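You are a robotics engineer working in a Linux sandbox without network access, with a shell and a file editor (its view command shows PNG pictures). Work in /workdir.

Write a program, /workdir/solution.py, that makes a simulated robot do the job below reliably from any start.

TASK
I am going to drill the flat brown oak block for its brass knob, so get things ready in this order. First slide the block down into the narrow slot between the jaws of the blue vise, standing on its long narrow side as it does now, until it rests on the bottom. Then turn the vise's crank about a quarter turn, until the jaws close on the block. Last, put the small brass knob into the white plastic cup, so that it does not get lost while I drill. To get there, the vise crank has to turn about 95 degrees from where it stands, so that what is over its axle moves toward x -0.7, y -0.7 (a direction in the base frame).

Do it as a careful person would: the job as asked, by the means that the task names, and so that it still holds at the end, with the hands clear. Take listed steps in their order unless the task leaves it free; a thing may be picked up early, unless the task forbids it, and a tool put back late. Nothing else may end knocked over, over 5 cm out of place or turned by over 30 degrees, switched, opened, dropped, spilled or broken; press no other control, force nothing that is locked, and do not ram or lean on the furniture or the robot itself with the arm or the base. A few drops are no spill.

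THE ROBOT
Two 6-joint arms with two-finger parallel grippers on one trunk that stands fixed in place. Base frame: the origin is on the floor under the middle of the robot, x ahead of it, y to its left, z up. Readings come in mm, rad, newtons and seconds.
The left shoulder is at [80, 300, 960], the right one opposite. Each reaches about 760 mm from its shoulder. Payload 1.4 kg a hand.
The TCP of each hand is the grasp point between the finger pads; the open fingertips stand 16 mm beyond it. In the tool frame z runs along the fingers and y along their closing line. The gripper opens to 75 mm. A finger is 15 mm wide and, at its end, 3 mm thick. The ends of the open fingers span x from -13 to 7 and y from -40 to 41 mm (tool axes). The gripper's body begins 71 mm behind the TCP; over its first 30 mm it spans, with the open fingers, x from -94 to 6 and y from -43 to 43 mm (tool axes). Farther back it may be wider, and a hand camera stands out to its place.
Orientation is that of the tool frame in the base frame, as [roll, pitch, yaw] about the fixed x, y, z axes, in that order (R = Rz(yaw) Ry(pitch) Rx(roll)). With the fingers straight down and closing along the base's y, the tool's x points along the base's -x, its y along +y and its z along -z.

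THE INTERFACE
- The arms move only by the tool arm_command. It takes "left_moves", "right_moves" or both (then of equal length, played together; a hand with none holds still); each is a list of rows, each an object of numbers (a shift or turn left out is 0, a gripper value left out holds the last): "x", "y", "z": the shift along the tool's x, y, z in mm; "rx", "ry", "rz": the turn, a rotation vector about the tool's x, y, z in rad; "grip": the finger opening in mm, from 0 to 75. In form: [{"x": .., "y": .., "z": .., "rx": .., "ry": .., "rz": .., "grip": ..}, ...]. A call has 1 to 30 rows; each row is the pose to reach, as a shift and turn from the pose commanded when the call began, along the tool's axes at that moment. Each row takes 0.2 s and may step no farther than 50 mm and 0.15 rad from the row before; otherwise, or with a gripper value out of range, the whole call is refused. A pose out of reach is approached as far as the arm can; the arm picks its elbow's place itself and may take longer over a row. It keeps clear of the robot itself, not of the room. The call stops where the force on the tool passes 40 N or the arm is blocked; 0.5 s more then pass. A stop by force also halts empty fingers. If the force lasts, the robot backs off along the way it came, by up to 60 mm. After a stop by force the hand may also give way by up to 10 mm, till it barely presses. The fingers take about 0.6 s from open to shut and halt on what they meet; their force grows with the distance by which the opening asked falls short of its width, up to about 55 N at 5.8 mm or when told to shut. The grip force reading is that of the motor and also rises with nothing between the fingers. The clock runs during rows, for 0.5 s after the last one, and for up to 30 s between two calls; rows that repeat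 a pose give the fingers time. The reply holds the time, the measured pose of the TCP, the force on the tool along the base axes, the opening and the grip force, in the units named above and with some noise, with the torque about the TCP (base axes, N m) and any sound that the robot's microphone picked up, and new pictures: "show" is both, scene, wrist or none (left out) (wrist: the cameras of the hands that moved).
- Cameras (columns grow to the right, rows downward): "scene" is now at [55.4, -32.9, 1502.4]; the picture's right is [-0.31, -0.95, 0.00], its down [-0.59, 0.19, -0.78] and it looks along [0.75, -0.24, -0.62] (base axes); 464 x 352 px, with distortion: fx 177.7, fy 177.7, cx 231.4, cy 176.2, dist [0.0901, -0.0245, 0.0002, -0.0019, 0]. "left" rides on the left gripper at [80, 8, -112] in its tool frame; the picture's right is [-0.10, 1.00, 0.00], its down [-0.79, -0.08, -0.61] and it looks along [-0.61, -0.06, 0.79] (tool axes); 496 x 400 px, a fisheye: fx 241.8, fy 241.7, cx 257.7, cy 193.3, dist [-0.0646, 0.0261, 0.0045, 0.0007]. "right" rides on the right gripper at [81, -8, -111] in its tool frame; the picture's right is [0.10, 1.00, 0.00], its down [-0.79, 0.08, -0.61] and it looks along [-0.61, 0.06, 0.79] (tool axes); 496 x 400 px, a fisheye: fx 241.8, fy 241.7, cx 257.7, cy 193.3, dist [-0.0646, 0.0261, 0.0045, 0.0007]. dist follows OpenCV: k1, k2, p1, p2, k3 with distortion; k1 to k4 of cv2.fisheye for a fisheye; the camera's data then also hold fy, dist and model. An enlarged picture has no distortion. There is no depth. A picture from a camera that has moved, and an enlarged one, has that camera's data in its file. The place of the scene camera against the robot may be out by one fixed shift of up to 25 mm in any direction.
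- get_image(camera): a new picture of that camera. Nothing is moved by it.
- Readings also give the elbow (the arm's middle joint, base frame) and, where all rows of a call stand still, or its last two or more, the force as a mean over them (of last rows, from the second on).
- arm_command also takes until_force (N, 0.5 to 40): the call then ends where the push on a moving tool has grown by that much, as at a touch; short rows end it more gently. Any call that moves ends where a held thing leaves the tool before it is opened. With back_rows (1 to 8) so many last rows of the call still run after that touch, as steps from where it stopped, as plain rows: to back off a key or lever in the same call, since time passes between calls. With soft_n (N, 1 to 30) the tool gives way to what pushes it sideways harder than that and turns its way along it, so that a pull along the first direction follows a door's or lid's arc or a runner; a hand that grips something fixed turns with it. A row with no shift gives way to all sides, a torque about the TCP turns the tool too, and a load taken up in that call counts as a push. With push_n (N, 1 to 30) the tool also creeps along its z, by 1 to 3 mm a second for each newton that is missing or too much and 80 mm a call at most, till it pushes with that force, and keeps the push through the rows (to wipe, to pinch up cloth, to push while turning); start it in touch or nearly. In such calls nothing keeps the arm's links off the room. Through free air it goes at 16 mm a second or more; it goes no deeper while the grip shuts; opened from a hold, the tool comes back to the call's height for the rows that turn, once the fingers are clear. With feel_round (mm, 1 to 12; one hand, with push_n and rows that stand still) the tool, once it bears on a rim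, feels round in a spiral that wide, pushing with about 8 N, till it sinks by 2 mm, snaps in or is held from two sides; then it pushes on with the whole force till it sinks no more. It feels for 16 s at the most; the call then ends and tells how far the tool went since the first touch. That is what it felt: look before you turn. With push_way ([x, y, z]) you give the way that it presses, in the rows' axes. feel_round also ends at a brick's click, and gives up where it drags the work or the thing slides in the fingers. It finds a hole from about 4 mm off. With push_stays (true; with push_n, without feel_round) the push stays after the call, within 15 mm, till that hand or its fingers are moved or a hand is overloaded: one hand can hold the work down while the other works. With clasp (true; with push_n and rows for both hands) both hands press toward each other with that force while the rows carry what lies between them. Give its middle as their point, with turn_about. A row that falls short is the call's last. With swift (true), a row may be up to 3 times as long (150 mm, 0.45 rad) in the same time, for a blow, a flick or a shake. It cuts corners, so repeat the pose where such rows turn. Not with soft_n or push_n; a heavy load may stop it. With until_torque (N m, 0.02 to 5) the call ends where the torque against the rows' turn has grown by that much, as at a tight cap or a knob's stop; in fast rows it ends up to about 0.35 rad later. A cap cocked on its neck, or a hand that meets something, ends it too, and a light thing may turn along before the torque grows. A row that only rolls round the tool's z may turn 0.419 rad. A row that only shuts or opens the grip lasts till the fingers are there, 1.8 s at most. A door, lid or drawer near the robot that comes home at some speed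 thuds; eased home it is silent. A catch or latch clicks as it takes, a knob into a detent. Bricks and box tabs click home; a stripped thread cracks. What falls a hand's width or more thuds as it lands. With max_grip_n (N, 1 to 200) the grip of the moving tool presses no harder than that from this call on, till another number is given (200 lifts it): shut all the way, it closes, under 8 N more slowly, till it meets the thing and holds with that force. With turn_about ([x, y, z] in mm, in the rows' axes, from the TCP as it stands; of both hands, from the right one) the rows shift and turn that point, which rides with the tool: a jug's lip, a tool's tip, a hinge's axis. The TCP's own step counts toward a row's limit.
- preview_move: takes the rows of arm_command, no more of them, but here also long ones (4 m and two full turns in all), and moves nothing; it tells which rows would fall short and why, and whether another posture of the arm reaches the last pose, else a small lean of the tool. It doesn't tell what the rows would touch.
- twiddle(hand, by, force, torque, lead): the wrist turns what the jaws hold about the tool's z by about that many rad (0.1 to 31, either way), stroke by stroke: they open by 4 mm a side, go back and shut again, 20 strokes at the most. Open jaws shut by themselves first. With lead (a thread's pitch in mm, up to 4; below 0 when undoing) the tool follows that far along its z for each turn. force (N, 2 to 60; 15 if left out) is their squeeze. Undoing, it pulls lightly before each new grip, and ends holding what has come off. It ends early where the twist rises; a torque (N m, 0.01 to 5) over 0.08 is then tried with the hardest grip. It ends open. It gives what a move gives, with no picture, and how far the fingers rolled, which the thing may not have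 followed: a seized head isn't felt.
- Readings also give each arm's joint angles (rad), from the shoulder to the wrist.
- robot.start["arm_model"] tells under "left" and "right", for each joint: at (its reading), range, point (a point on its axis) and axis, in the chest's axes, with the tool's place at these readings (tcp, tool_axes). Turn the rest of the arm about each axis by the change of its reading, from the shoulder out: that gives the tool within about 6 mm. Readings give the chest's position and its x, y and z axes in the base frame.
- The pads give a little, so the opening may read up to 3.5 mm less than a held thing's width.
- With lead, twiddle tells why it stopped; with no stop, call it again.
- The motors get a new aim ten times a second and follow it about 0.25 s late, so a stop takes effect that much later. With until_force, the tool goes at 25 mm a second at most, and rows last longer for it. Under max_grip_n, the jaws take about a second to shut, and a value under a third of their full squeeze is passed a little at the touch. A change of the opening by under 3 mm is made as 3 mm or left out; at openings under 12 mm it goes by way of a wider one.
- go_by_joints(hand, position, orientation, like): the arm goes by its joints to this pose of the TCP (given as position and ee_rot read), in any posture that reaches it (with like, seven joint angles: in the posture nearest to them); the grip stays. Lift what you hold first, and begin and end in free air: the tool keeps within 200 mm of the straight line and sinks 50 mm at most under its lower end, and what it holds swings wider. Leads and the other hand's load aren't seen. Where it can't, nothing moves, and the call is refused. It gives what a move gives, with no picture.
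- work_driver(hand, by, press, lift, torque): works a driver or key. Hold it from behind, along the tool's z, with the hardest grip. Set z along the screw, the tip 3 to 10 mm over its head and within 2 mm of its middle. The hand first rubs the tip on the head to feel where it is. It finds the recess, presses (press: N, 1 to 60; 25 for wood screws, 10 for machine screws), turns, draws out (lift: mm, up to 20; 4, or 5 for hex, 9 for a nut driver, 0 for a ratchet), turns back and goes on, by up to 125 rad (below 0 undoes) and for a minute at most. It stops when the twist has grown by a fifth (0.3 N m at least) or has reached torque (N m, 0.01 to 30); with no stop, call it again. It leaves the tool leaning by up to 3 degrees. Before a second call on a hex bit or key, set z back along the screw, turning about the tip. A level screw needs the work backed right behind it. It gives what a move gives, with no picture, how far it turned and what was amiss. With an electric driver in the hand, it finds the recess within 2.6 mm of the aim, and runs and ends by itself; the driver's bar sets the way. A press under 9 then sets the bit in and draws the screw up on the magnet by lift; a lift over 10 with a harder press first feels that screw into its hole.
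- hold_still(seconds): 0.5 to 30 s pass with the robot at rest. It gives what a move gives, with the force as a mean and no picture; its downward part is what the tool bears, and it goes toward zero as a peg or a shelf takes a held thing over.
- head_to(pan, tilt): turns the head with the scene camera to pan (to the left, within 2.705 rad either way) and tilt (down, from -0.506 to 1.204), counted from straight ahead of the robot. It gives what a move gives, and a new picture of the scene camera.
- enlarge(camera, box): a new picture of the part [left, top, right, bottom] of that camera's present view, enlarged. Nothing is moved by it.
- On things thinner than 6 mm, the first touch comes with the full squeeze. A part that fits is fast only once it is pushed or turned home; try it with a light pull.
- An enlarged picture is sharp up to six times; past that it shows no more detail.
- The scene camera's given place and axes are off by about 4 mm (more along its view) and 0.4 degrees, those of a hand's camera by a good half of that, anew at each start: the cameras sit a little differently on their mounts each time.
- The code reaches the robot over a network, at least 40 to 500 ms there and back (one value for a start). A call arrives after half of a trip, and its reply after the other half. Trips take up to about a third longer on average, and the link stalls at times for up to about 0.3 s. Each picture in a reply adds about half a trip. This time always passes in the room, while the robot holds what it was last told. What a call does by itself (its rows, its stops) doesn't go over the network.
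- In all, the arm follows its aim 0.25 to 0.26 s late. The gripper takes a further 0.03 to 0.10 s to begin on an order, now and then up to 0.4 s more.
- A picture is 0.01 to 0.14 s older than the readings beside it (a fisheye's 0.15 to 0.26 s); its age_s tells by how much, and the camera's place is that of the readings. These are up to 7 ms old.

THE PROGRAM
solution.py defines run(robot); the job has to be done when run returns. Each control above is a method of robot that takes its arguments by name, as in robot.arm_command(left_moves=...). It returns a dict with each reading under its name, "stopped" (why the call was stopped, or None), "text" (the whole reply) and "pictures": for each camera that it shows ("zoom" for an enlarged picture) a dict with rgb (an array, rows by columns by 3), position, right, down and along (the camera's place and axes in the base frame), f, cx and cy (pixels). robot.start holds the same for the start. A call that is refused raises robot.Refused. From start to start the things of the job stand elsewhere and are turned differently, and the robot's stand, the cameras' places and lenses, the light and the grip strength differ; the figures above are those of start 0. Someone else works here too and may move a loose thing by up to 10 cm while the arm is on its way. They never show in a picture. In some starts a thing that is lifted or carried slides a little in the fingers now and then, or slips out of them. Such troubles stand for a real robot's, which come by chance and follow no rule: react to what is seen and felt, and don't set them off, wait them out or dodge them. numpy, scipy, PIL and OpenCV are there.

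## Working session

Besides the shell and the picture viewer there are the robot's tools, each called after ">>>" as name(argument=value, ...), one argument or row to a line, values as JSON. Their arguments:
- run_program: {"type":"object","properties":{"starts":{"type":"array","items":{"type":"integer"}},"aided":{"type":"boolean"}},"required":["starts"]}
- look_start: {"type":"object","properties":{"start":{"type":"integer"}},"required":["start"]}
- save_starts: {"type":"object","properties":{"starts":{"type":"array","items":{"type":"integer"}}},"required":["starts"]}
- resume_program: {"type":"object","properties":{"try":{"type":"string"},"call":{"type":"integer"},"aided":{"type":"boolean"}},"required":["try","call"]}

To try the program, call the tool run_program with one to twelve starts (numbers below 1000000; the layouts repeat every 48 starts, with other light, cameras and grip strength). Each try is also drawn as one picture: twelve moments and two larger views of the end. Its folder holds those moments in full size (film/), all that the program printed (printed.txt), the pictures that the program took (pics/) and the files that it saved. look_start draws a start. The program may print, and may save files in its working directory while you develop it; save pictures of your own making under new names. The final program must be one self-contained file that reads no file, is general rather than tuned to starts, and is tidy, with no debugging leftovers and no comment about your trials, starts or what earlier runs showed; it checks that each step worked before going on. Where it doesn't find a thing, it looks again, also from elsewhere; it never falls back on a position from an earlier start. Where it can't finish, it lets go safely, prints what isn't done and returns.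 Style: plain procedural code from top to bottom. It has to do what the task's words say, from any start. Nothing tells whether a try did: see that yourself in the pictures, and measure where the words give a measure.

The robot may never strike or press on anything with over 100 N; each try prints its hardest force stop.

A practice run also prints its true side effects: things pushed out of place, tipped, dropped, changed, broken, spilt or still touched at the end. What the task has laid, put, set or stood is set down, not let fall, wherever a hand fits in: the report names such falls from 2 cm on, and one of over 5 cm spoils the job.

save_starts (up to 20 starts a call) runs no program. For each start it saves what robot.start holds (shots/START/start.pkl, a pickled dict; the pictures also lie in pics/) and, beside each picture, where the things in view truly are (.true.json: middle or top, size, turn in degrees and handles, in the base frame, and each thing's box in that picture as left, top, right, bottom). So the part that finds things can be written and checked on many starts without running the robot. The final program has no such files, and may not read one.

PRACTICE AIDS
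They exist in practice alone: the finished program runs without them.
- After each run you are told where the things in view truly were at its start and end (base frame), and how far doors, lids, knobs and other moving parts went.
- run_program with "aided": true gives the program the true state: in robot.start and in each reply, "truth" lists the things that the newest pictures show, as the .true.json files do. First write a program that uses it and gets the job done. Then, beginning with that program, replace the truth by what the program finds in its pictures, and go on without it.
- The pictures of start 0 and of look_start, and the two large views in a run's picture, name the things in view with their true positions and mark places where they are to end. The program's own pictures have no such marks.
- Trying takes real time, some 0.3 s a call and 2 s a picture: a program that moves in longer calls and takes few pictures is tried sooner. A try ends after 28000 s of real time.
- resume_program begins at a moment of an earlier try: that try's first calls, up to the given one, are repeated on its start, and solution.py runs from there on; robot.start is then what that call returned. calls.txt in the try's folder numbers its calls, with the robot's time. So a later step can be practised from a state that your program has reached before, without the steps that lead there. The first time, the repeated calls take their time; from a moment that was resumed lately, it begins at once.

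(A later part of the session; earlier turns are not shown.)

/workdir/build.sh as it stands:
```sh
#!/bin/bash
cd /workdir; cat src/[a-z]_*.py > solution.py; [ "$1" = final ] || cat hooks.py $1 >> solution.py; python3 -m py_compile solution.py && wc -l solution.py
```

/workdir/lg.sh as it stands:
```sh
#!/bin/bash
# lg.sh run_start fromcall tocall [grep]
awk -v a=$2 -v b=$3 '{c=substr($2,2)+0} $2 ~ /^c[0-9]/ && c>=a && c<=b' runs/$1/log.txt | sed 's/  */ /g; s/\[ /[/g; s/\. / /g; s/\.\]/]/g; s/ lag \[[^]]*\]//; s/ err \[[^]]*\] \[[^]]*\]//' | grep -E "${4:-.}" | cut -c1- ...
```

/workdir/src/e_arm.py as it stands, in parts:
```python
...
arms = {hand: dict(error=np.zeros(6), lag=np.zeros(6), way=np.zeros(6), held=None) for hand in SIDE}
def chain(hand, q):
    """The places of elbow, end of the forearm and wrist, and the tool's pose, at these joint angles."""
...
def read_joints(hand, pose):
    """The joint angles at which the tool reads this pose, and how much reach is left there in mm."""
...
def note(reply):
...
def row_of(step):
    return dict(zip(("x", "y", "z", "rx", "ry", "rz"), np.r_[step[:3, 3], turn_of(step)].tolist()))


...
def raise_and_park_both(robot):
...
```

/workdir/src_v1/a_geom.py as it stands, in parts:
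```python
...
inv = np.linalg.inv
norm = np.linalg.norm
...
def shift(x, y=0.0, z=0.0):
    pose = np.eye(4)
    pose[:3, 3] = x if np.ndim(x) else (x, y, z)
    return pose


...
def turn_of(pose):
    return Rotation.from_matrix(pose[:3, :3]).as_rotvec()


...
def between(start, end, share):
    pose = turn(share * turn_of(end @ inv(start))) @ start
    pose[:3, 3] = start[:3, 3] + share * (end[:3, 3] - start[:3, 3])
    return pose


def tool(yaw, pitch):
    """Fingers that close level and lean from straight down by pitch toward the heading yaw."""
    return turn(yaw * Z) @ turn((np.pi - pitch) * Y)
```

```bash
cd /workdir && ./lg.sh 030_start26 98 116; echo; ./lg.sh 030_start15 116 128;  echo; ./lg.sh 030_start24 120 190 | grep -v "^.* grip 5" | head -60
```

```text
161.2 c98 travel left [-4 6 -2 -5 -2 6]
161.2 c99 sight crank sup 0.99 0.89 d [-8.9 -3 -2.3] angle 0.2 true 0.0 jaw 0.0
163.8 c100 move [-242 13 60] miss [0.8 0.4 -2.6] 1.1 F [-2 2 2]
163.8 c101 sight crank sup 0.94 0.87 d [0.8 1 -1.2] angle 0.4 true 0.0 jaw 0.0
168.1 c103 move [-196 -1 47] miss [0.4 1.2 -0.1] 0.3 F [1 2 1]
168.1 c104 sight crank sup 0.99 0.89 d [1 0.4 0 ] angle 0.2 true 0.0 jaw 0.0
170.6 c105 grip 0 -> 20.2
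186.2 c108 STOP stopped in row 25 (left hand): the force on the tool passed its limit at 63 N (the readings are from after the
186.2 c108 TROUBLE in wind stopped in row 25 (left hand): the force on the tool passed its limit at 63 N (t
191.7 c109 STOP stopped in row 1 (left hand): the force on the tool passed its limit at 124 N (the readings are from after the
191.7 c109 grip 29 -> 30.0
193.8 c110 grip 55 -> 54.8
196.0 c111 move [-256 -88 -41] miss [-0.4 -2.2 0.7] 1.2 F [1 -3 -3]
209.0 c113 travel left [-9 -8 19 -2 -16 -25]
209.0 c114 crank angle 104.3 true 105.6 jaw 1.6
209.0 c116 find cup True [163.3 -413.6 -26.9] | true [162 -414 -28]

133.6 c118 move [-196 -1 47] miss [0 -0.1 4 ] 0.5 F [-9 0 -0]
133.6 c119 sight crank sup 0.99 0.89 d [-0.8 -1.1 -2.5] angle 0.3 true 0.0 jaw 0.0
134.7 c120 move [-196 -0 47] miss [0.3 0.2 1.3] 0.2 F [-5 0 0]
134.7 c121 sight crank sup 0.99 0.88 d [1 -1 2.2] angle 0.3 true 0.0 jaw 0.0
136.2 c122 grip 0 -> 21.0
148.7 c125 STOP stopped in row 17 (left hand): the force on the tool passed its limit at 56 N (the readings are from after the
148.7 c125 TROUBLE in wind stopped in row 17 (left hand): the force on the tool passed its limit at 56 N (t
149.4 c126 STOP stopped in row 1 (left hand): the force on the tool passed its limit at 51 N (the readings are from after the 
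149.4 c126 grip 29 -> 30.1
150.8 c127 STOP stopped in row 4 (left hand): the force on the tool passed its limit at 40 N (the readings are from after the 
150.8 c127 TROUBLE in turn_crank stopped in row 4 (left hand): the force on the tool passed its limit at 40 N (th
151.8 c128 grip 50 -> 49.6

122.1 c120 sight crank sup 0.99 0.90 d [-0.4 2.2 0.4] angle 0.6 true 0.0 jaw 0.0
123.5 c121 grip 0 -> 21.3
140.3 c125 wound read 96.2 angle 0.6 true 94.4 jaw 1.2
143.2 c127 move [-262 -79 -30] miss [1.7 -2.9 4 ] 1.4 F [1 -2 -3]
155.3 c129 travel left [7 -14 -1 17 1 4]
155.3 c130 crank angle 94.8 true 94.4 jaw 1.2
155.3 c132 find cup True [189.6 -467.5 -28.8] | true [187 -468 -28]
155.3 c134 find knob True [19.4 -400 -63.8] | true [19 -401 -65]
163.4 c136 travel right [-28 63 -108 102 -42 -41]
163.4 c137 sight knob sup 0.97 0.91 d [-7.8 9.3 14 ] [20.1 -402.4 -64.1] | true [19 -401 -65]
166.3 c139 move [6 -407 -22] miss [10.1 2.4 5.6] 3.4 F [7 2 0]
166.3 c140 sight knob sup 0.95 0.86 d [1.7 -0.4 -0.8] [19.1 -403 -64 ] | true [19 -401 -65]
169.8 c143 move [14 -405 -55] miss [10.3 3.3 13.8] 3.9 F [-2 0 -3]
169.8 c144 sight knob sup 0.93 0.84 d [0.3 -2 -0.2] [19.4 -403 -64 ] | true [19 -401 -65]
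173.1 c147 move [14 -405 -55] miss [6.1 1.2 -2 ] 2.1 F [6 2 -0]
173.1 c148 sight knob sup 0.91 0.88 d [-1.5 -0.6 1.3] [20.5 -403.4 -64.2] | true [19 -401 -65]
176.2 c151 move [16 -405 -55] miss [8.3 1.2 0.2] 2.4 F [7 2 1]
176.2 c152 sight knob sup 0.89 0.85 d [1.3 0.9 0.9] [19.3 -404 -64.2] | true [19 -401 -65]
178.4 c154 move [14 -406 -59] miss [11.3 2.9 7.6] 3.3 F [-0 0 -1]
178.4 c155 sight knob sup 0.91 0.86 d [-1 -0.3 -1.2] [20.2 -404 -64.1] | true [19 -401 -65]
179.9 c156 grip 0 -> 0.0
179.9 c156 TROUBLE in grasp the fingers did not close on the knob
188.9 c159 travel right [22 -29 -138 104 43 36]
188.9 c161 find cup True [189.7 -467.5 -28.8] | true [187 -468 -28]
188.9 c163 find knob True [5.1 -405.4 -65.2] | true [3 -406 -65]
196.9 c165 travel right [-27 77 -145 124 -38 -31]
196.9 c166 sight knob sup 0.98 0.92 d [-4.6 0.6 2.9] [5.1 -407.5 -65.3] | true [3 -406 -65]
199.5 c168 move [-6 -411 -22] miss [7.9 0.1 -2.3] 2.5 F [10 4 2]
199.5 c169 sight knob sup 0.94 0.90 d [0.8 1.7 -1.9] [4.3 -409.1 -65.1] | true [3 -406 -65]
202.8 c172 move [1 -410 -55] miss [8.2 3.6 -1.3] 2.3 F [4 1 -2]
202.8 c173 sight knob sup 0.89 0.84 d [-0.4 -2.3 1.8] [4.5 -409.3 -65.3] | true [3 -406 -65]
205.6 c176 move [1 -411 -56] miss [10.2 1.3 1.5] 2.5 F [-10 -4 -3]
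205.6 c177 sight knob sup 0.89 0.85 d [-1.1 -0.8 2.5] [4.4 -410 -65.5] | true [3 -406 -65]
208.8 c180 move [1 -411 -56] miss [12.6 3.6 5.5] 3.5 F [1 0 2]
208.8 c181 sight knob sup 0.91 0.85 d [0.7 -0.5 -1 ] [4 -410.2 -65.4] | true [3 -406 -65]
211.0 c183 move [0 -411 -60] miss [12.5 4 1.7] 3.3 F [7 1 1]
211.0 c184 sight knob sup 0.87 0.84 d [0.3 -1.1 -0.5] [3.5 -410.2 -65.3] | true [3 -406 -65]
212.4 c185 grip 0 -> 0.0
212.4 c185 TROUBLE in grasp the fingers did not close on the knob
221.9 c188 travel right [22 -52 -131 106 43 32]
221.9 c190 find cup True [189.6 -467.5 -28.8] | true [187 -468 -28]
```

```bash
cd /workdir && grep -E "travel" runs/030_start24/log.txt | head; grep -E " c(139|143|147|154) " runs/030_start24/log.txt | cut -c1-160; grep -E " c(137) " runs/030_start24/log.txt | cut -c1-160;  grep -E "move" runs/030_start24/log.txt | awk '{c=substr($2,2)+0} c>85 && c<115' | cut -c1-160; head -c 1500 runs/030_start24/printed.txt; ls runs/030_start24/ | head -5
```

```text
 16.9 c17 travel right [-3. -0. 10.  3. -3.  6.]
 48.0 c45 travel right [ 3. -1. -2. 12.  3. -1.]
 56.3 c50 travel right [ -4.   3.  14. -21.  -6.   2.]
110.4 c108 travel right [  38.   53. -236.  113.   75.   60.]
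116.4 c112 travel left [-12.  15.  -8.  -0. -11.  -7.]
155.3 c129 travel left [  7. -14.  -1.  17.   1.   4.]
163.4 c136 travel right [ -28.   63. -108.  102.  -42.  -41.]
188.9 c159 travel right [  22.  -29. -138.  104.   43.   36.]
196.9 c165 travel right [ -27.   77. -145.  124.  -38.  -31.]
221.9 c188 travel right [  22.  -52. -131.  106.   43.   32.]
166.3 c139   move [   6. -407.  -22.] miss [10.1  2.4  5.6] 3.4 lag [   6.   16. -100.  100.   35.   -7.] F [7. 2. 0.]
169.8 c143   move [  14. -405.  -55.] miss [10.3  3.3 13.8] 3.9 lag [   6.    8. -100.  100.   29.   -6.] F [-2.  0. -3.]
173.1 c147   move [  14. -405.  -55.] miss [ 6.1  1.2 -2. ] 2.1 lag [   6.   -1. -100.  100.   31.   -3.] F [ 6.  2. -0.]
178.4 c154   move [  14. -406.  -59.] miss [11.3  2.9  7.6] 3.3 lag [   6.   -2. -100.  100.   31.   -7.] F [-0.  0. -1.]
163.4 c137 sight knob sup 0.97 0.91 d [-7.8  9.3 14. ] err [-7.1  3.1  4.7] [-1.7  1.9 -0.7] [  20.1 -402.4  -64.1] | true [  19. -401.  -65.]
 87.6 c87   move [ -2. -77.  75.] miss [-0.3 -0.2 10. ] 0.5 lag [ -2.  -3.  13. -44.   4.   3.] F [-11.  -7.  -1.]
 90.2 c90   move [ -7. -48.  71.] miss [  2.4  -9.7 -12.6] 2.5 lag [ -2.  -3.  13. -44.   4.   3.] F [-0. -5. -1.]
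 91.9 c93   move [ -7. -49.  71.] miss [ 0.2 -0.2 -4.7] 0.1 lag [ -2.  -3.  13. -44.   4.   3.] F [-9. -8. -1.]
 93.5 c96   move [ -7. -46.  63.] miss [ 0.2 -1.6  5.7] 1.1 lag [ -2.  11.  21. -11.  -1.   4.] F [6. 3. 3.]
 95.5 c99   move [ -7. -44.  60.] miss [ 1.3 -2.4 11.6] 1.8 lag [ -2.  11.  21. -11.  -1.   4.] F [-10.  -8.   2.]
 97.7 c102   move [ -7. -45.  59.] miss [ 0.2 -2.6  9.3] 1.9 lag [ -2.  11.  21. -11.  -1.   4.] F [4. 2. 4.]
Trouble: the fingers did not close on the knob
Trouble: the fingers did not close on the knob
Trouble: the fingers did not close on the knob
Trouble: the knob is not to be seen
Trouble: the knob is not to be seen
Trouble: the knob is not to be seen
Not done: the knob is not in the cup.
t 313 calls 271 
calls.txt
film
film.png
log.txt
o018_block0.png
```

View /workdir/runs/030_start24/film.png

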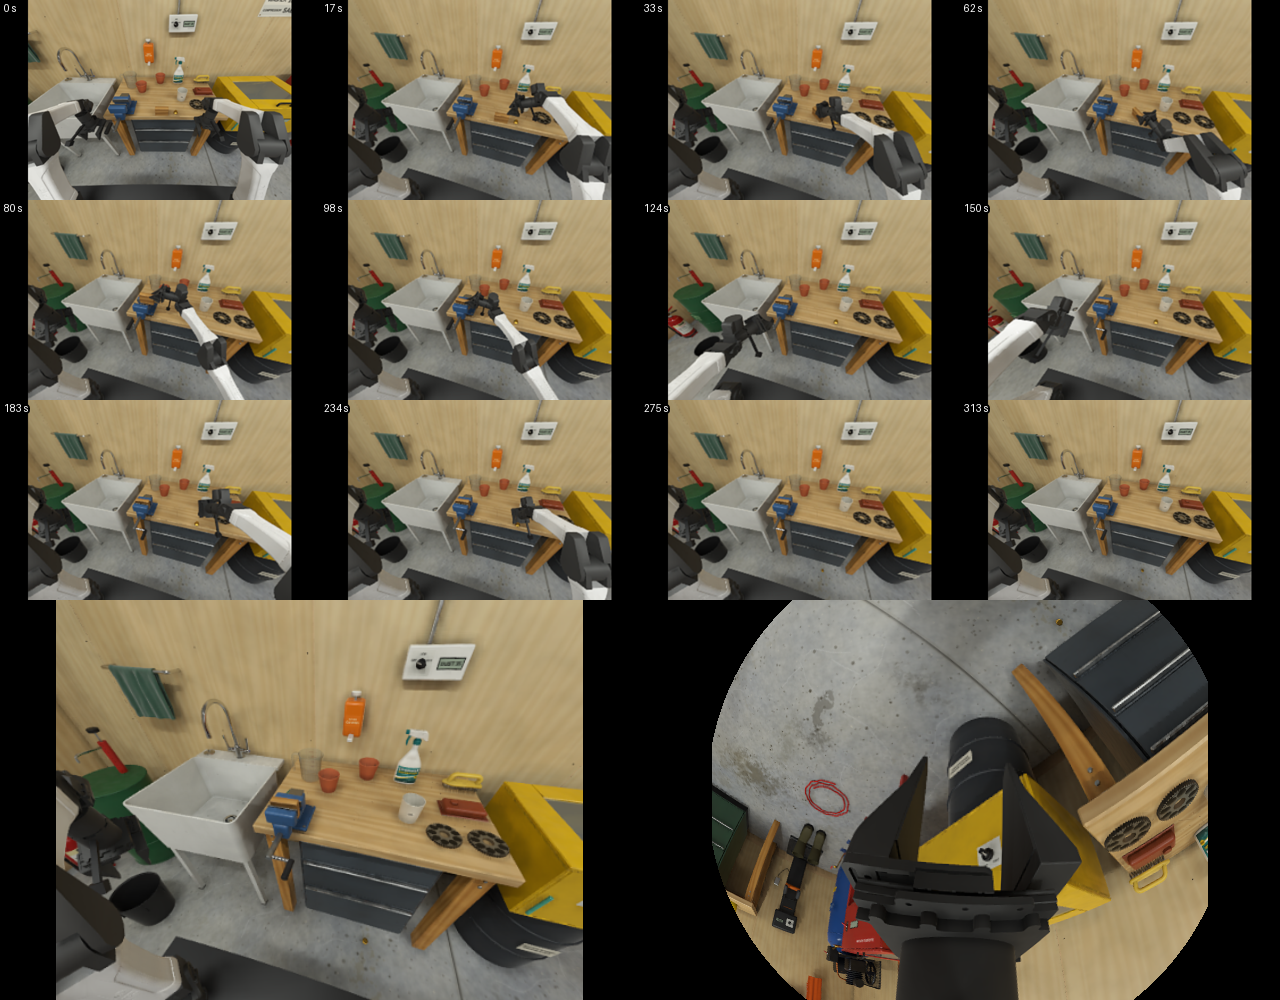

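```bash
cd /workdir && cat > e22.py <<'EOF'
def _run(robot):
    note(robot.start)
    for arm in arms.values(): arm["command"]=arm["read"]
    raise_and_park_both(robot)
    arm=arms['right']; home=shift(480,-300,1130)@tool(0,1.4)
    def go(p,n=None):
        a=arm['command']; n=int(max(norm((p-a)[:3,3])/40,norm(turn_of(inv(a)@p))/0.13))+1
        r=note(robot.arm_command(right_moves=[row_of(inv(a)@between(a,p,(k+1)/n)) for k in range(n)])); arm['command']=p
        d=inv(p)@arm['read']; print('spare %.0f'%read_joints('right',p)[1],'off',(arm['read']-p)[:3,3],np.degrees(turn_of(d)),'|',r['stopped'],'|',[l[:260] for l in r['text'].split('\n') if not l.startswith(('left','right','t:','chest','head'))])
    go(home)
    for x in (800,815,840,880):
        go(shift(x,-300,1130)@tool(0,1.4)); go(home)
    go(shift(450,-300,1130)@tool(0,0.0)); go(home)
EOF
./build.sh e22.py
```

```text
1460 solution.py
```

>>> run_program(
  starts=[24],
)

```text
start 24: the program ran to its end; ended at 33 s after 14 calls; force stops 0; side effects: none; picture: runs/031_start24/film.png
truly, at the start (base frame, mm): oak block middle [570.0, -21.0, 917.0], turned 90.0 degrees; vise jaws top [564.0, 270.0, 958.0], turned -90.0 degrees; vise crank middle [413.0, 270.0, 960.0], turned to 0.0 degrees (shut 0.0, open 360.0); cabinet knob middle [583.0, -131.0, 893.0], turned -176.0 degrees; oil measuring cup middle [751.0, -198.0, 930.0], turned -95.0 degrees; vise jaw middle [519.0, 270.0, 968.0], slid to 0.0 (shut 0.0, open 42.0); drive sprocket middle [680.0, -321.0, 886.0], turned 90.0 degrees; drive sprocket middle [680.0, -461.0, 886.0], turned 90.0 degrees; sponge middle [734.0, 321.0, 896.0]
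truly, at the end (base frame, mm): oak block middle [570.0, -21.0, 917.0], turned 90.0 degrees; vise jaws top [564.0, 270.0, 958.0], turned -90.0 degrees; vise crank middle [413.0, 270.0, 960.0], turned to 0.0 degrees (shut 0.0, open 360.0); cabinet knob middle [583.0, -131.0, 893.0], turned -176.0 degrees; oil measuring cup middle [751.0, -198.0, 930.0], turned -95.0 degrees; drive sprocket middle [680.0, -321.0, 886.0], turned 90.0 degrees; vise jaw middle [519.0, 270.0, 968.0], slid to 0.0 (shut 0.0, open 42.0); drive sprocket middle [680.0, -461.0, 886.0], turned 90.0 degrees
truly, parts that move: vise crank turns from 0 (shut) to 360 (open) degrees: 0 at the start, 0 to 0 on the way, 0 at the end; vise jaw slides from 0 (shut) to 42 (open) mm: 0 at the start, 0 to 0 on the way, 0 at the end; spray bottle trigger turns from 0 (shut) to 20 (open) degrees: -0 at the start, -0 to -0 on the way, -0 at the end
spare 181 off [-0.9 -0.2  5.5] [ 0.5 -0.4  0.4] | None | []
spare -36 off [-42.2   0.7  10.1] [ 0.5 -1.6  0.4] | None | []
spare 181 off [-39.4   0.3   1. ] [ 0.2 -0.4  0.4] | None | []
spare -50 off [-57.4   3.6  12.4] [ 0.4 -1.8  0.4] | None | []
spare 181 off [-55.    1.8   0.3] [ 0.1 -0.5  0.3] | None | []
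spare -72 off [-84.4   0.2  12.8] [ 0.5 -1.6  0.4] | None | []
spare 181 off [-82.5  -2.5   2.2] [ 0.4 -0.7  0.4] | None | []
spare -108 off [-121.1   -1.6    9.2] [ 0.3 -1.6  0.4] | None | []
spare 181 off [-117.2   -1.3    2.9] [ 0.1 -0.8  0.3] | None | []
spare -89 off [-111.7   -0.9   -4.8] [  0.2 -22.7  -0.2] | None | []
spare 181 off [-113.6   -1.5    9.6] [ -0.1 -22.4   0.2] | None | []
t 33 calls 14
```

```bash
cd /workdir && cat > e22.py <<'EOF'
def _run(robot):
    note(robot.start)
    for arm in arms.values(): arm["command"]=arm["read"]
    print([j['range'] for j in robot.start['arm_model']['right']['joints']] if 'joints' in robot.start['arm_model']['right'] else str(robot.start['arm_model']['right'])[:900])
    raise_and_park_both(robot)
    arm=arms['right']; home=shift(480,-300,1130)@tool(0,1.4)
    def go(p,n=None,full=0):
        a=arm['command']; n=int(max(norm((p-a)[:3,3])/40,norm(turn_of(inv(a)@p))/0.13))+1
        rows=[row_of(inv(a)@between(a,p,(k+1)/n)) for k in range(n)]
        pv=robot.preview_move(right_moves=rows)['text']
        r=note(robot.arm_command(right_moves=rows)); arm['command']=p
        d=inv(p)@arm['read']; q,sp=read_joints('right',p)
        if full: print(r['text'][:300],'...',r['text'][-200:],[k for k in r if not k.startswith(('left','right'))])
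        print('spare %.1f'%sp,q.round(2).tolist(),'off',(arm['read']-p)[:3,3],np.degrees(turn_of(d)),pv[:150].replace('\n',' '))
    def sync(p):
        t=NOW[0]; r=note(robot.go_by_joints(hand='right',position=p[:3,3].tolist(),orientation=Rotation.from_matrix(p[:3,:3]).as_euler('xyz').tolist())); arm['command']=p
        print('  sync %.1fs'%(NOW[0]-t),(arm['read']-p)[:3,3],np.degrees(turn_of(inv(p)@arm['read'])))
    go(home)
    go(shift(800,-300,1130)@tool(0,1.4),full=1); go(home); sync(home)
    for e in (0.5,0.42,0.35,0.25):
        go(chain('right',np.array([0,1.0,e,0,1.57,0]))[1])
    go(home); sync(home)
    for w in (1.45,1.52,1.56):
        go(chain('right',np.array([0,0.5,1.3,w,1.57,0]))[1])
    go(home); sync(home); sync(home)
EOF
./build.sh e22.py
```

```text
1472 solution.py
```

>>> run_program(
  starts=[24],
  aided=true,
)

```text
start 24: the program ran to its end; ended at 31 s after 31 calls; force stops 0; side effects: none; picture: runs/032_start24/film.png
truly, at the start (base frame, mm): oak block middle [570.0, -21.0, 917.0], turned 90.0 degrees; vise jaws top [564.0, 270.0, 958.0], turned -90.0 degrees; vise crank middle [413.0, 270.0, 960.0], turned to 0.0 degrees (shut 0.0, open 360.0); cabinet knob middle [583.0, -131.0, 893.0], turned -176.0 degrees; oil measuring cup middle [751.0, -198.0, 930.0], turned -95.0 degrees; vise jaw middle [519.0, 270.0, 968.0], slid to 0.0 (shut 0.0, open 42.0); drive sprocket middle [680.0, -321.0, 886.0], turned 90.0 degrees; drive sprocket middle [680.0, -461.0, 886.0], turned 90.0 degrees; sponge middle [734.0, 321.0, 896.0]
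truly, at the end (base frame, mm): oak block middle [570.0, -21.0, 917.0], turned 90.0 degrees; vise jaws top [564.0, 270.0, 958.0], turned -90.0 degrees; vise crank middle [413.0, 270.0, 960.0], turned to 0.0 degrees (shut 0.0, open 360.0); cabinet knob middle [583.0, -131.0, 893.0], turned -176.0 degrees; oil measuring cup middle [751.0, -198.0, 930.0], turned -95.0 degrees; drive sprocket middle [680.0, -321.0, 886.0], turned 90.0 degrees; drive sprocket middle [680.0, -461.0, 886.0], turned 90.0 degrees; vise jaw middle [519.0, 270.0, 968.0], slid to 0.0 (shut 0.0, open 42.0); valve cover middle [850.0, -421.0, 902.0], turned 90.0 degrees
truly, parts that move: vise crank turns from 0 (shut) to 360 (open) degrees: 0 at the start, 0 to 0 on the way, 0 at the end; vise jaw slides from 0 (shut) to 42 (open) mm: 0 at the start, 0 to 0 on the way, 0 at the end; spray bottle trigger turns from 0 (shut) to 20 (open) degrees: -0 at the start, -0 to -0 on the way, -0 at the end; exhaust fan dial turns from 0 (shut) to 140 (open) degrees: 0 at the start, 0 to 0 on the way, 0 at the end
': [False, False, False, False, False, False, False], 'tcp': [398.1, -299.8, -75.5], 'tool_axes': [[-1.0, -0.0013, -0.0046], [-0.0013, 1.0, 0.0069], [0.0046, 0.0069, -1.0]]}
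spare 180.9 [0.0, -0.31, 2.11, -0.06, 1.57, -0.0] off [-1.4 -0.2  4.9] [ 0.3 -0.4  0.3] every row is in reach
t: 9.2
left_position: [230.2, 521.2, 1049.3]
left_ee_rot: [3.129, 0.293, -2.248]
left_contact_force: [1.6, 0.8, 2.2]
left_torque: [0.02, 0.04, 0.02]
left_gripper_width: 75.0
left_grip_force: 0.0
left_joint angles: [-0.908, -0.042, 0.0, 1.58, 1.311, 1.578, -0.014]
left_elbow: [64.8, 307.2, 1224.1]
ri ... 0.0 rad)
right joints allow a turn about the tool's z of: [1.92, -1.92]
chest position: [-0.0, 0.1, 960.2]
chest axes: [[1.0, 0.0, 0.0], [0.0, 1.0, 0.0], [0.0, 0.0, 1.0]]
head pan, tilt: [0.002, 0.74] ['stopped', 'text', 't', 'chest position', 'chest axes', 'head pan, tilt', 'truth', 'pictures']
spare -36.3 [0.0, 1.09, 0.24, 0.41, 1.57, -0.0] off [-42.1   0.4   8.6] [ 0.3 -1.4  0.4] right hand would fall short: row 8, 9 (row 8: the arm is stretched; short by 6.0 mm and 0.0 rad; no clear posture reaches the last pose from here)
spare 180.9 [0.0, -0.31, 2.11, -0.06, 1.57, -0.0] off [-39.3   0.5   1.7] [-0.1 -0.5  0.3] every row is in reach
  sync 1.0s [-3.1  0.2 -4.9] [0.1 0.6 0.3]
spare 4.3 [0.0, 1.0, 0.5, 0.0, 1.57, -0.0] off [-3.3  3.5  8.1] [ 0.2 -1.3  0.2] every row is in reach
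spare 2.1 [0.0, 1.0, 0.42, -0.0, 1.57, 0.0] off [-6.7  2.5 23.5] [ 0.2 -2.6  0.2] every row is in reach
spare 0.8 [0.0, 1.0, 0.35, 0.0, 1.57, 0.0] off [0.2 2.3 2.4] [ 0.2 -0.6  0.1] every row is in reach
spare 0.0 [0.0, 1.0, 0.25, 0.0, 1.57, 0.0] off [  7.3   1.5 -22.6] [0.1 2.7 0.1] every row is in reach
spare 180.9 [0.0, -0.31, 2.11, -0.06, 1.57, -0.0] off [ 3.5 -1.   8.1] [ 0.1 -1.  -0. ] every row is in reach
  sync 0.8s [ 2.6  0.3 11.2] [ 0.  -1.2 -0. ]
spare 10.5 [0.0, 0.5, 1.3, 1.45, 1.57, -0.0] off [-0.6 -0.2  2.3] [ 0.2 -0.4  0. ] every row is in reach
spare -0.0 [0.0, 0.5, 1.3, 1.52, 1.57, 0.0] off [0.6 0.4 1.2] [ 0.2 -0.5 -0.2] every row is in reach
spare -6.0 [0.0, 0.5, 1.3, 1.56, 1.57, 0.0] off [ 6.7  0.7 -2.7] [ 0.2 -2.1 -0.2] right hand would fall short: row 1 (row 1: joint 4 at its end (1 is at the shoulder); short by 5.0 mm and 0.017 rad; no clear posture reaches the last
spare 180.9 [0.0, -0.31, 2.11, -0.06, 1.57, -0.0] off [ 1.4 -0.5 -2.4] [-0.1 -0.7  0.2] every row is in reach
  sync 0.8s [ 0.2  0.  -4.9] [-0.1  0.3  0.2]
  sync 0.8s [ 0.2  0.1 -4.8] [-0.1  0.3  0.2]
t 31 calls 31
```

```bash
cd /workdir && python3 - <<'EOF'
s=open('e22.py').read()
s=s.replace("if full: print(r['text'][:300],'...',r['text'][-200:],[k for k in r if not k.startswith(('left','right'))])","print([l for l in r['text'].split('\\n') if l.startswith(('right ','left ')) and 'allow' not in l], arm['q'].round(3).tolist())")
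s=s.replace("pv[:150].replace('\\n',' ')","''").replace("        pv=robot.preview_move(right_moves=rows)['text']\n","")
s=s.replace("    print([j['range']","    print(robot.start['arm_model']['right'].keys(),robot.start['arm_model']['right'].get('range'))\n    #")
s=s.replace("for w in (1.45,1.52,1.56):","for w in (1.45,1.54,1.56,1.7):").replace("    go(home); sync(home); sync(home)","    go(home); sync(home)\n    for r in (1.9,2.0,2.1): go(chain('right',np.array([0,0.2,1.5,0.3,1.57,r]))[1])")
open('e22.py','w').write(s)
EOF
./build.sh e22.py
```

```text
1473 solution.py
```

>>> run_program(
  starts=[24],
  aided=true,
)

```text
start 24: the program ran to its end; ended at 36 s after 22 calls; force stops 0; side effects: none; picture: runs/033_start24/film.png
truly, at the start (base frame, mm): oak block middle [570.0, -21.0, 917.0], turned 90.0 degrees; vise jaws top [564.0, 270.0, 958.0], turned -90.0 degrees; vise crank middle [413.0, 270.0, 960.0], turned to 0.0 degrees (shut 0.0, open 360.0); cabinet knob middle [583.0, -131.0, 893.0], turned -176.0 degrees; oil measuring cup middle [751.0, -198.0, 930.0], turned -95.0 degrees; vise jaw middle [519.0, 270.0, 968.0], slid to 0.0 (shut 0.0, open 42.0); drive sprocket middle [680.0, -321.0, 886.0], turned 90.0 degrees; drive sprocket middle [680.0, -461.0, 886.0], turned 90.0 degrees; sponge middle [734.0, 321.0, 896.0]
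truly, at the end (base frame, mm): oak block middle [570.0, -21.0, 917.0], turned 90.0 degrees; vise jaws top [564.0, 270.0, 958.0], turned -90.0 degrees; vise crank middle [413.0, 270.0, 960.0], turned to 0.0 degrees (shut 0.0, open 360.0); cabinet knob middle [583.0, -131.0, 893.0], turned -176.0 degrees; oil measuring cup middle [751.0, -198.0, 930.0], turned -95.0 degrees; drive sprocket middle [680.0, -321.0, 886.0], turned 90.0 degrees; drive sprocket middle [680.0, -461.0, 886.0], turned 90.0 degrees; valve cover middle [850.0, -421.0, 902.0], turned 90.0 degrees; vise jaw middle [519.0, 270.0, 968.0], slid to 0.0 (shut 0.0, open 42.0); spray bottle trigger middle [1030.0, -163.0, 1105.0], turned to -0.0 degrees (shut 0.0, open 20.0)
truly, parts that move: vise crank turns from 0 (shut) to 360 (open) degrees: 0 at the start, 0 to 0 on the way, 0 at the end; vise jaw slides from 0 (shut) to 42 (open) mm: 0 at the start, 0 to 0 on the way, 0 at the end; spray bottle trigger turns from 0 (shut) to 20 (open) degrees: -0 at the start, -0 to -0 on the way, -0 at the end; exhaust fan dial turns from 0 (shut) to 140 (open) degrees: 0 at the start, 0 to 0 on the way, 0 at the end
each, approached as far as the arm can: row 8 (row 8: the arm is stretched; short by 6.0 mm and 0.0 rad)'] [0.003, 0.97, 0.398, 0.349, 1.581, 0.009]
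spare -36.3 [0.0, 1.09, 0.24, 0.41, 1.57, -0.0] off [-43.    0.6   8.5] [ 0.4 -1.4  0.4] 
[] [0.003, -0.476, 2.213, -0.005, 1.576, 0.007]
spare 180.9 [0.0, -0.31, 2.11, -0.06, 1.57, -0.0] off [-39.4   0.9   1.4] [ 0.1 -0.6  0.4] 
  sync 0.9s [-3.2  0.9 -4.4] [0.1 0.6 0.4]
[] [0.005, 0.96, 0.564, -0.045, 1.573, 0.002]
spare 4.3 [0.0, 1.0, 0.5, 0.0, 1.57, -0.0] off [-3.6  3.5  8.4] [-0.1 -1.3  0.1] 
[] [0.005, 0.981, 0.415, -0.023, 1.574, 0.002]
spare 2.1 [0.0, 1.0, 0.42, -0.0, 1.57, 0.0] off [-5.2  2.9 21.3] [-0.1 -2.6  0.2] 
[] [0.003, 1.021, 0.321, 0.021, 1.574, 0.003]
spare 0.8 [0.0, 1.0, 0.35, 0.0, 1.57, 0.0] off [ 2.5  2.4 -6.6] [0.  0.7 0.2] 
[] [0.003, 0.965, 0.346, -0.035, 1.574, 0.003]
spare 0.0 [0.0, 1.0, 0.25, 0.0, 1.57, 0.0] off [  3.2   1.9 -11.7] [0.1 1.5 0.3] 
[] [-0.003, -0.304, 2.093, -0.04, 1.567, -0.003]
spare 180.9 [0.0, -0.31, 2.11, -0.06, 1.57, -0.0] off [ 2.1 -0.6  2. ] [-0.   0.4 -0.2] 
  sync 0.8s [1.  0.2 5.1] [-0.1 -0.1 -0.2]
[] [0.002, 0.489, 1.307, 1.445, 1.573, -0.002]
spare 10.5 [0.0, 0.5, 1.3, 1.45, 1.57, -0.0] off [-0.6 -0.1  2.1] [ 0.1 -0.5 -0.1] 
[] [0.003, 0.492, 1.306, 1.524, 1.574, 0.0]
spare -3.0 [0.0, 0.5, 1.3, 1.54, 1.57, 0.0] off [ 2.5 -0.  -0.2] [ 0.3 -1.1 -0.1] 
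['right hand out of reach, approached as far as the arm can: row 1 (row 1: joint 4 at its end (1 is at the shoulder); short by 4.0 mm and 0.017 rad)'] [0.003, 0.492, 1.311, 1.524, 1.574, 0.0]
spare -6.0 [0.0, 0.5, 1.3, 1.56, 1.57, 0.0] off [ 5.9  0.3 -2.7] [ 0.3 -2.  -0.1] 
['right hand out of reach, approached as far as the arm can: row 1 (row 1: joint 4 at its end (1 is at the shoulder); short by 15.0 mm and 0.07 rad)'] [0.003, 0.492, 1.319, 1.524, 1.573, 0.002]
spare -27.0 [0.0, 0.5, 1.3, 1.7, 1.57, 0.0] off [ 34.1   0.5 -19.8] [ 0.2 -9.4 -0.1] 
[] [-0.003, -0.325, 2.246, -0.344, 1.566, 0.003]
spare 180.9 [0.0, -0.31, 2.11, -0.06, 1.57, -0.0] off [ 6.4 -0.5  7.4] [-0.1 -9.5  0.2] 
  sync 0.9s [-1.1  0.7 -1.5] [-0.2 -0.2  0.1]
[] [0.0, 0.19, 1.508, 0.297, 1.58, 1.895]
spare 21.0 [0.0, 0.2, 1.5, 0.3, 1.57, 1.9] off [-1.9 -1.5  1.7] [-0.5 -0.4 -0.3] 
[] [0.0, 0.19, 1.506, 0.298, 1.58, 1.991]
spare 6.0 [0.0, 0.2, 1.5, 0.3, 1.57, 2.0] off [-2.1 -1.2  1.8] [-0.5 -0.4 -0.4] 
[] [-0.002, 0.19, 1.506, 0.3, 1.574, 2.047]
spare -9.0 [0.0, 0.2, 1.5, 0.3, 1.57, 2.1] off [-2.8 -0.5  0.2] [-0.4 -0.2 -3. ] 
t 36 calls 22
```

```bash
cd /workdir && grep -l "push_n" *.py; grep -h "push_n\|soft_n" e*.py | head -8 | cut -c1-220; cat e20.py | head -50; cat runs/028_start4/res.txt runs/028_start9/res.txt
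```

```text
def tr(robot):
    if NOW[0]-TR['vise jaw']['t']>0.01: close_up(robot,world['vise'][:3,3],200)
    return TR['vise crank']['now'],TR['vise jaw']['now']
def trial(robot,name,force=28,pull=8,pitch=75,roll=-35,x=5):
    g=HANDLE@turn(rad(roll)*X)@tool(0,rad(pitch))@shift(x)
    world['crank']=crank_pose(world['vise'],rad(tr(robot)[0]))
    for _ in range(2):
        move(robot,'left',world['crank']@g,step=12,within=1.5,tries=2); sight(robot,'left','crank')
    move(robot,'left',world['crank']@g,step=12,within=1.5,tries=2)
    close_up(robot,world['vise'][:3,3],200); a0=tr(robot)
    lag=arms['left']['lag']; w=set_grip(robot,'left',0,max_grip_n=force); res='quiet'
    try:
        lead_handle(robot,g,rad(95),rad(24),4,pull); move(robot,'left',tool_pose('left'),tries=1,free=False)
        set_grip(robot,'left',27)
    except Trouble as e:
        res='STOP '+str(e).split('limit at')[-1].split('):')[-1][:12].strip()+' at %.0f:%.1f'%tr(robot); set_grip(robot,'left',27); arms['left']['lag']=lag
        try: lead_handle(robot,g,rad(95),rad(12),1,0)
        except Trouble as e: res+=' FORKSTOP '+str(e)[30:80]
    after=[tr(robot)]
    for _ in range(2): robot.hold_still(seconds=0.5); after.append(tr(robot))
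    if max(a[1] for a in after)-min(a[1] for a in after)>0.15 or after[0][1]>2: res+=' CHATTER'
    res+=' read %.0f | %.0f %s'%(np.degrees(hand_angle(g)),after[-1][0],[a[1] for a in after])
    # back
    arms['left']['lag']=lag
    set_grip(robot,'left',25)
    for k in range(3):
        path=[]
        for a in np.arange(hand_angle(g),rad(-4),-rad(3)):
            c=crank_pose(world['vise'],a); q=joints_for('left',c@g@shift(5))[0]; path.append(q+force_lag('left',q,(0,0,0),c[:3,1]*(2+2*k)))
        try: follow(robot,'left',path,free=False)
        except Trouble: arms['left']['lag']=lag
        if tr(robot)[0]<8: break
    open('res.txt','a').write('%-10s from %.0f w %.1f %s\n'%(name,a0[0],w,res))
    move(robot,'left',tool_pose('left'),tries=1,free=False); set_grip(robot,'left',55)
    return tr(robot)[0]<14
VARS=[('pull8',{}),('pull16',dict(pull=16)),('p85',dict(pitch=85,roll=-45)),('p62',dict(pitch=62)),('push12',dict(pull=-12))]*2
def _run(robot):
    raise_and_park_both(robot); find_vise(robot); look_at_crank(robot)
    g0=crank_grip(0,CRANK_TURN); reach_for_handle(robot,g0); close_up(robot,world['vise'][:3,3],200)
    for name,k in VARS:
        if not trial(robot,name,**k): print('no return',tr(robot)); break
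    move(robot,'left',shift(-70*world['vise'][:3,0])@tool_pose('left'),tries=1)
C in -0.7:0.0(+0.01) -1.1:-0.0(+0.02)  at 45.6:0.3(-0.33) aim 46 read 49 -> 40.5:0.4(-0.16)
D in 40.5:0.4(-0.16) 40.9:0.3(-0.27)  at 64.0:0.6(-0.29) aim 62 read 67 -> 64.3:0.7(-0.19)
A in 64.3:0.7(-0.19) 64.7:0.7(-0.20)  at 81.3:0.8(-0.33) aim 78 read 84 -> 81.5:0.9(-0.23)
B in 81.5:0.9(-0.23) 81.7:0.9(-0.23)  at 98.1:1.1(-0.26) aim 94 read 100 -> 92.3:1.2(-0.08)
[row 4 (left hand): the force on the tool passed its limit at 53 N (the rea]
stopped in row 4 (le
A in -0.1:0.0(+0.00) 0.1:-0.0(-0.00)  at 48.0:0.4(-0.27) aim 46 read 48 -> 48.0:0.5(-0.17)
B in 48.0:0.5(-0.17) 48.0:0.4(-0.27)  at 64.3:0.5(-0.39) aim 62 read 66 -> 59.9:0.7(-0.13)
C in 59.9:0.7(-0.13) 59.9:0.6(-0.23)  at 81.0:0.7(-0.43) aim 78 read 85 -> 76.3:1.1(+0.04)
D in 76.3:1.1(+0.04) 76.3:0.8(-0.26)  at 96.3:0.9(-0.44) aim 94 read 101 -> 96.7:1.3(-0.04)
[row 5 (left hand): the force on the tool passed its limit at 114 N (the re]
stopped in row 5 (le
```

```bash
cd /workdir; ls; ls src; wc -l src/*.py hooks.py; cat build.sh; cat lg.sh; cat sub.py
```

```text
__pycache__
build.sh
dev.py
dev2.py
e1.py
e10.py
e11.py
e12.py
e13.py
e14.py
e2.py
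e20.py
e21.py
e22.py
e3.py
e4.py
e5.py
e6.py
e7.py
e8.py
e9.py
hooks.py
kin.py
lay.py
lg.sh
lib.py
m.png
mont.py
pics
r2.py
runs
shots
solution.py
src
src_v1
start0
sub.py
t1.py
t2.py
t3.py
t4.py
t5.py
t6.py
t7.py
t8.py
tab.py
vfit.pkl
vfit.py
vfit2.pkl
vfit2.py
vfit3.pkl
vfit3.py
vfit4.pkl
vfit4.py
vfit5.pkl
vfit5.py
vis.py
vm.py
a_geom.py
b_shapes.py
c_vision.py
d_scene.py
e_arm.py
f_block.py
g_crank.py
h_knob.py
z_run.py
   73 src/a_geom.py
   59 src/b_shapes.py
  207 src/c_vision.py
  147 src/d_scene.py
  350 src/e_arm.py
  254 src/f_block.py
   92 src/g_crank.py
  103 src/h_knob.py
   74 src/z_run.py
   88 hooks.py
 1447 total
#!/bin/bash
cd /workdir; cat src/[a-z]_*.py > solution.py; [ "$1" = final ] || cat hooks.py $1 >> solution.py; python3 -m py_compile solution.py && wc -l solution.py
#!/bin/bash
# lg.sh run_start fromcall tocall [grep]
awk -v a=$2 -v b=$3 '{c=substr($2,2)+0} $2 ~ /^c[0-9]/ && c>=a && c<=b' runs/$1/log.txt | sed 's/  */ /g; s/\[ /[/g; s/\. / /g; s/\.\]/]/g; s/ lag \[[^]]*\]//; s/ err \[[^]]*\] \[[^]]*\]//' | grep -E "${4:-.}" | cut -c1-170
def sub(f,a,b):
    f='/workdir/src/'+f if '/' not in f else f
    s=open(f).read(); assert s.count(a)==1,(s.count(a),a); open(f,'w').write(s.replace(a,b))
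```

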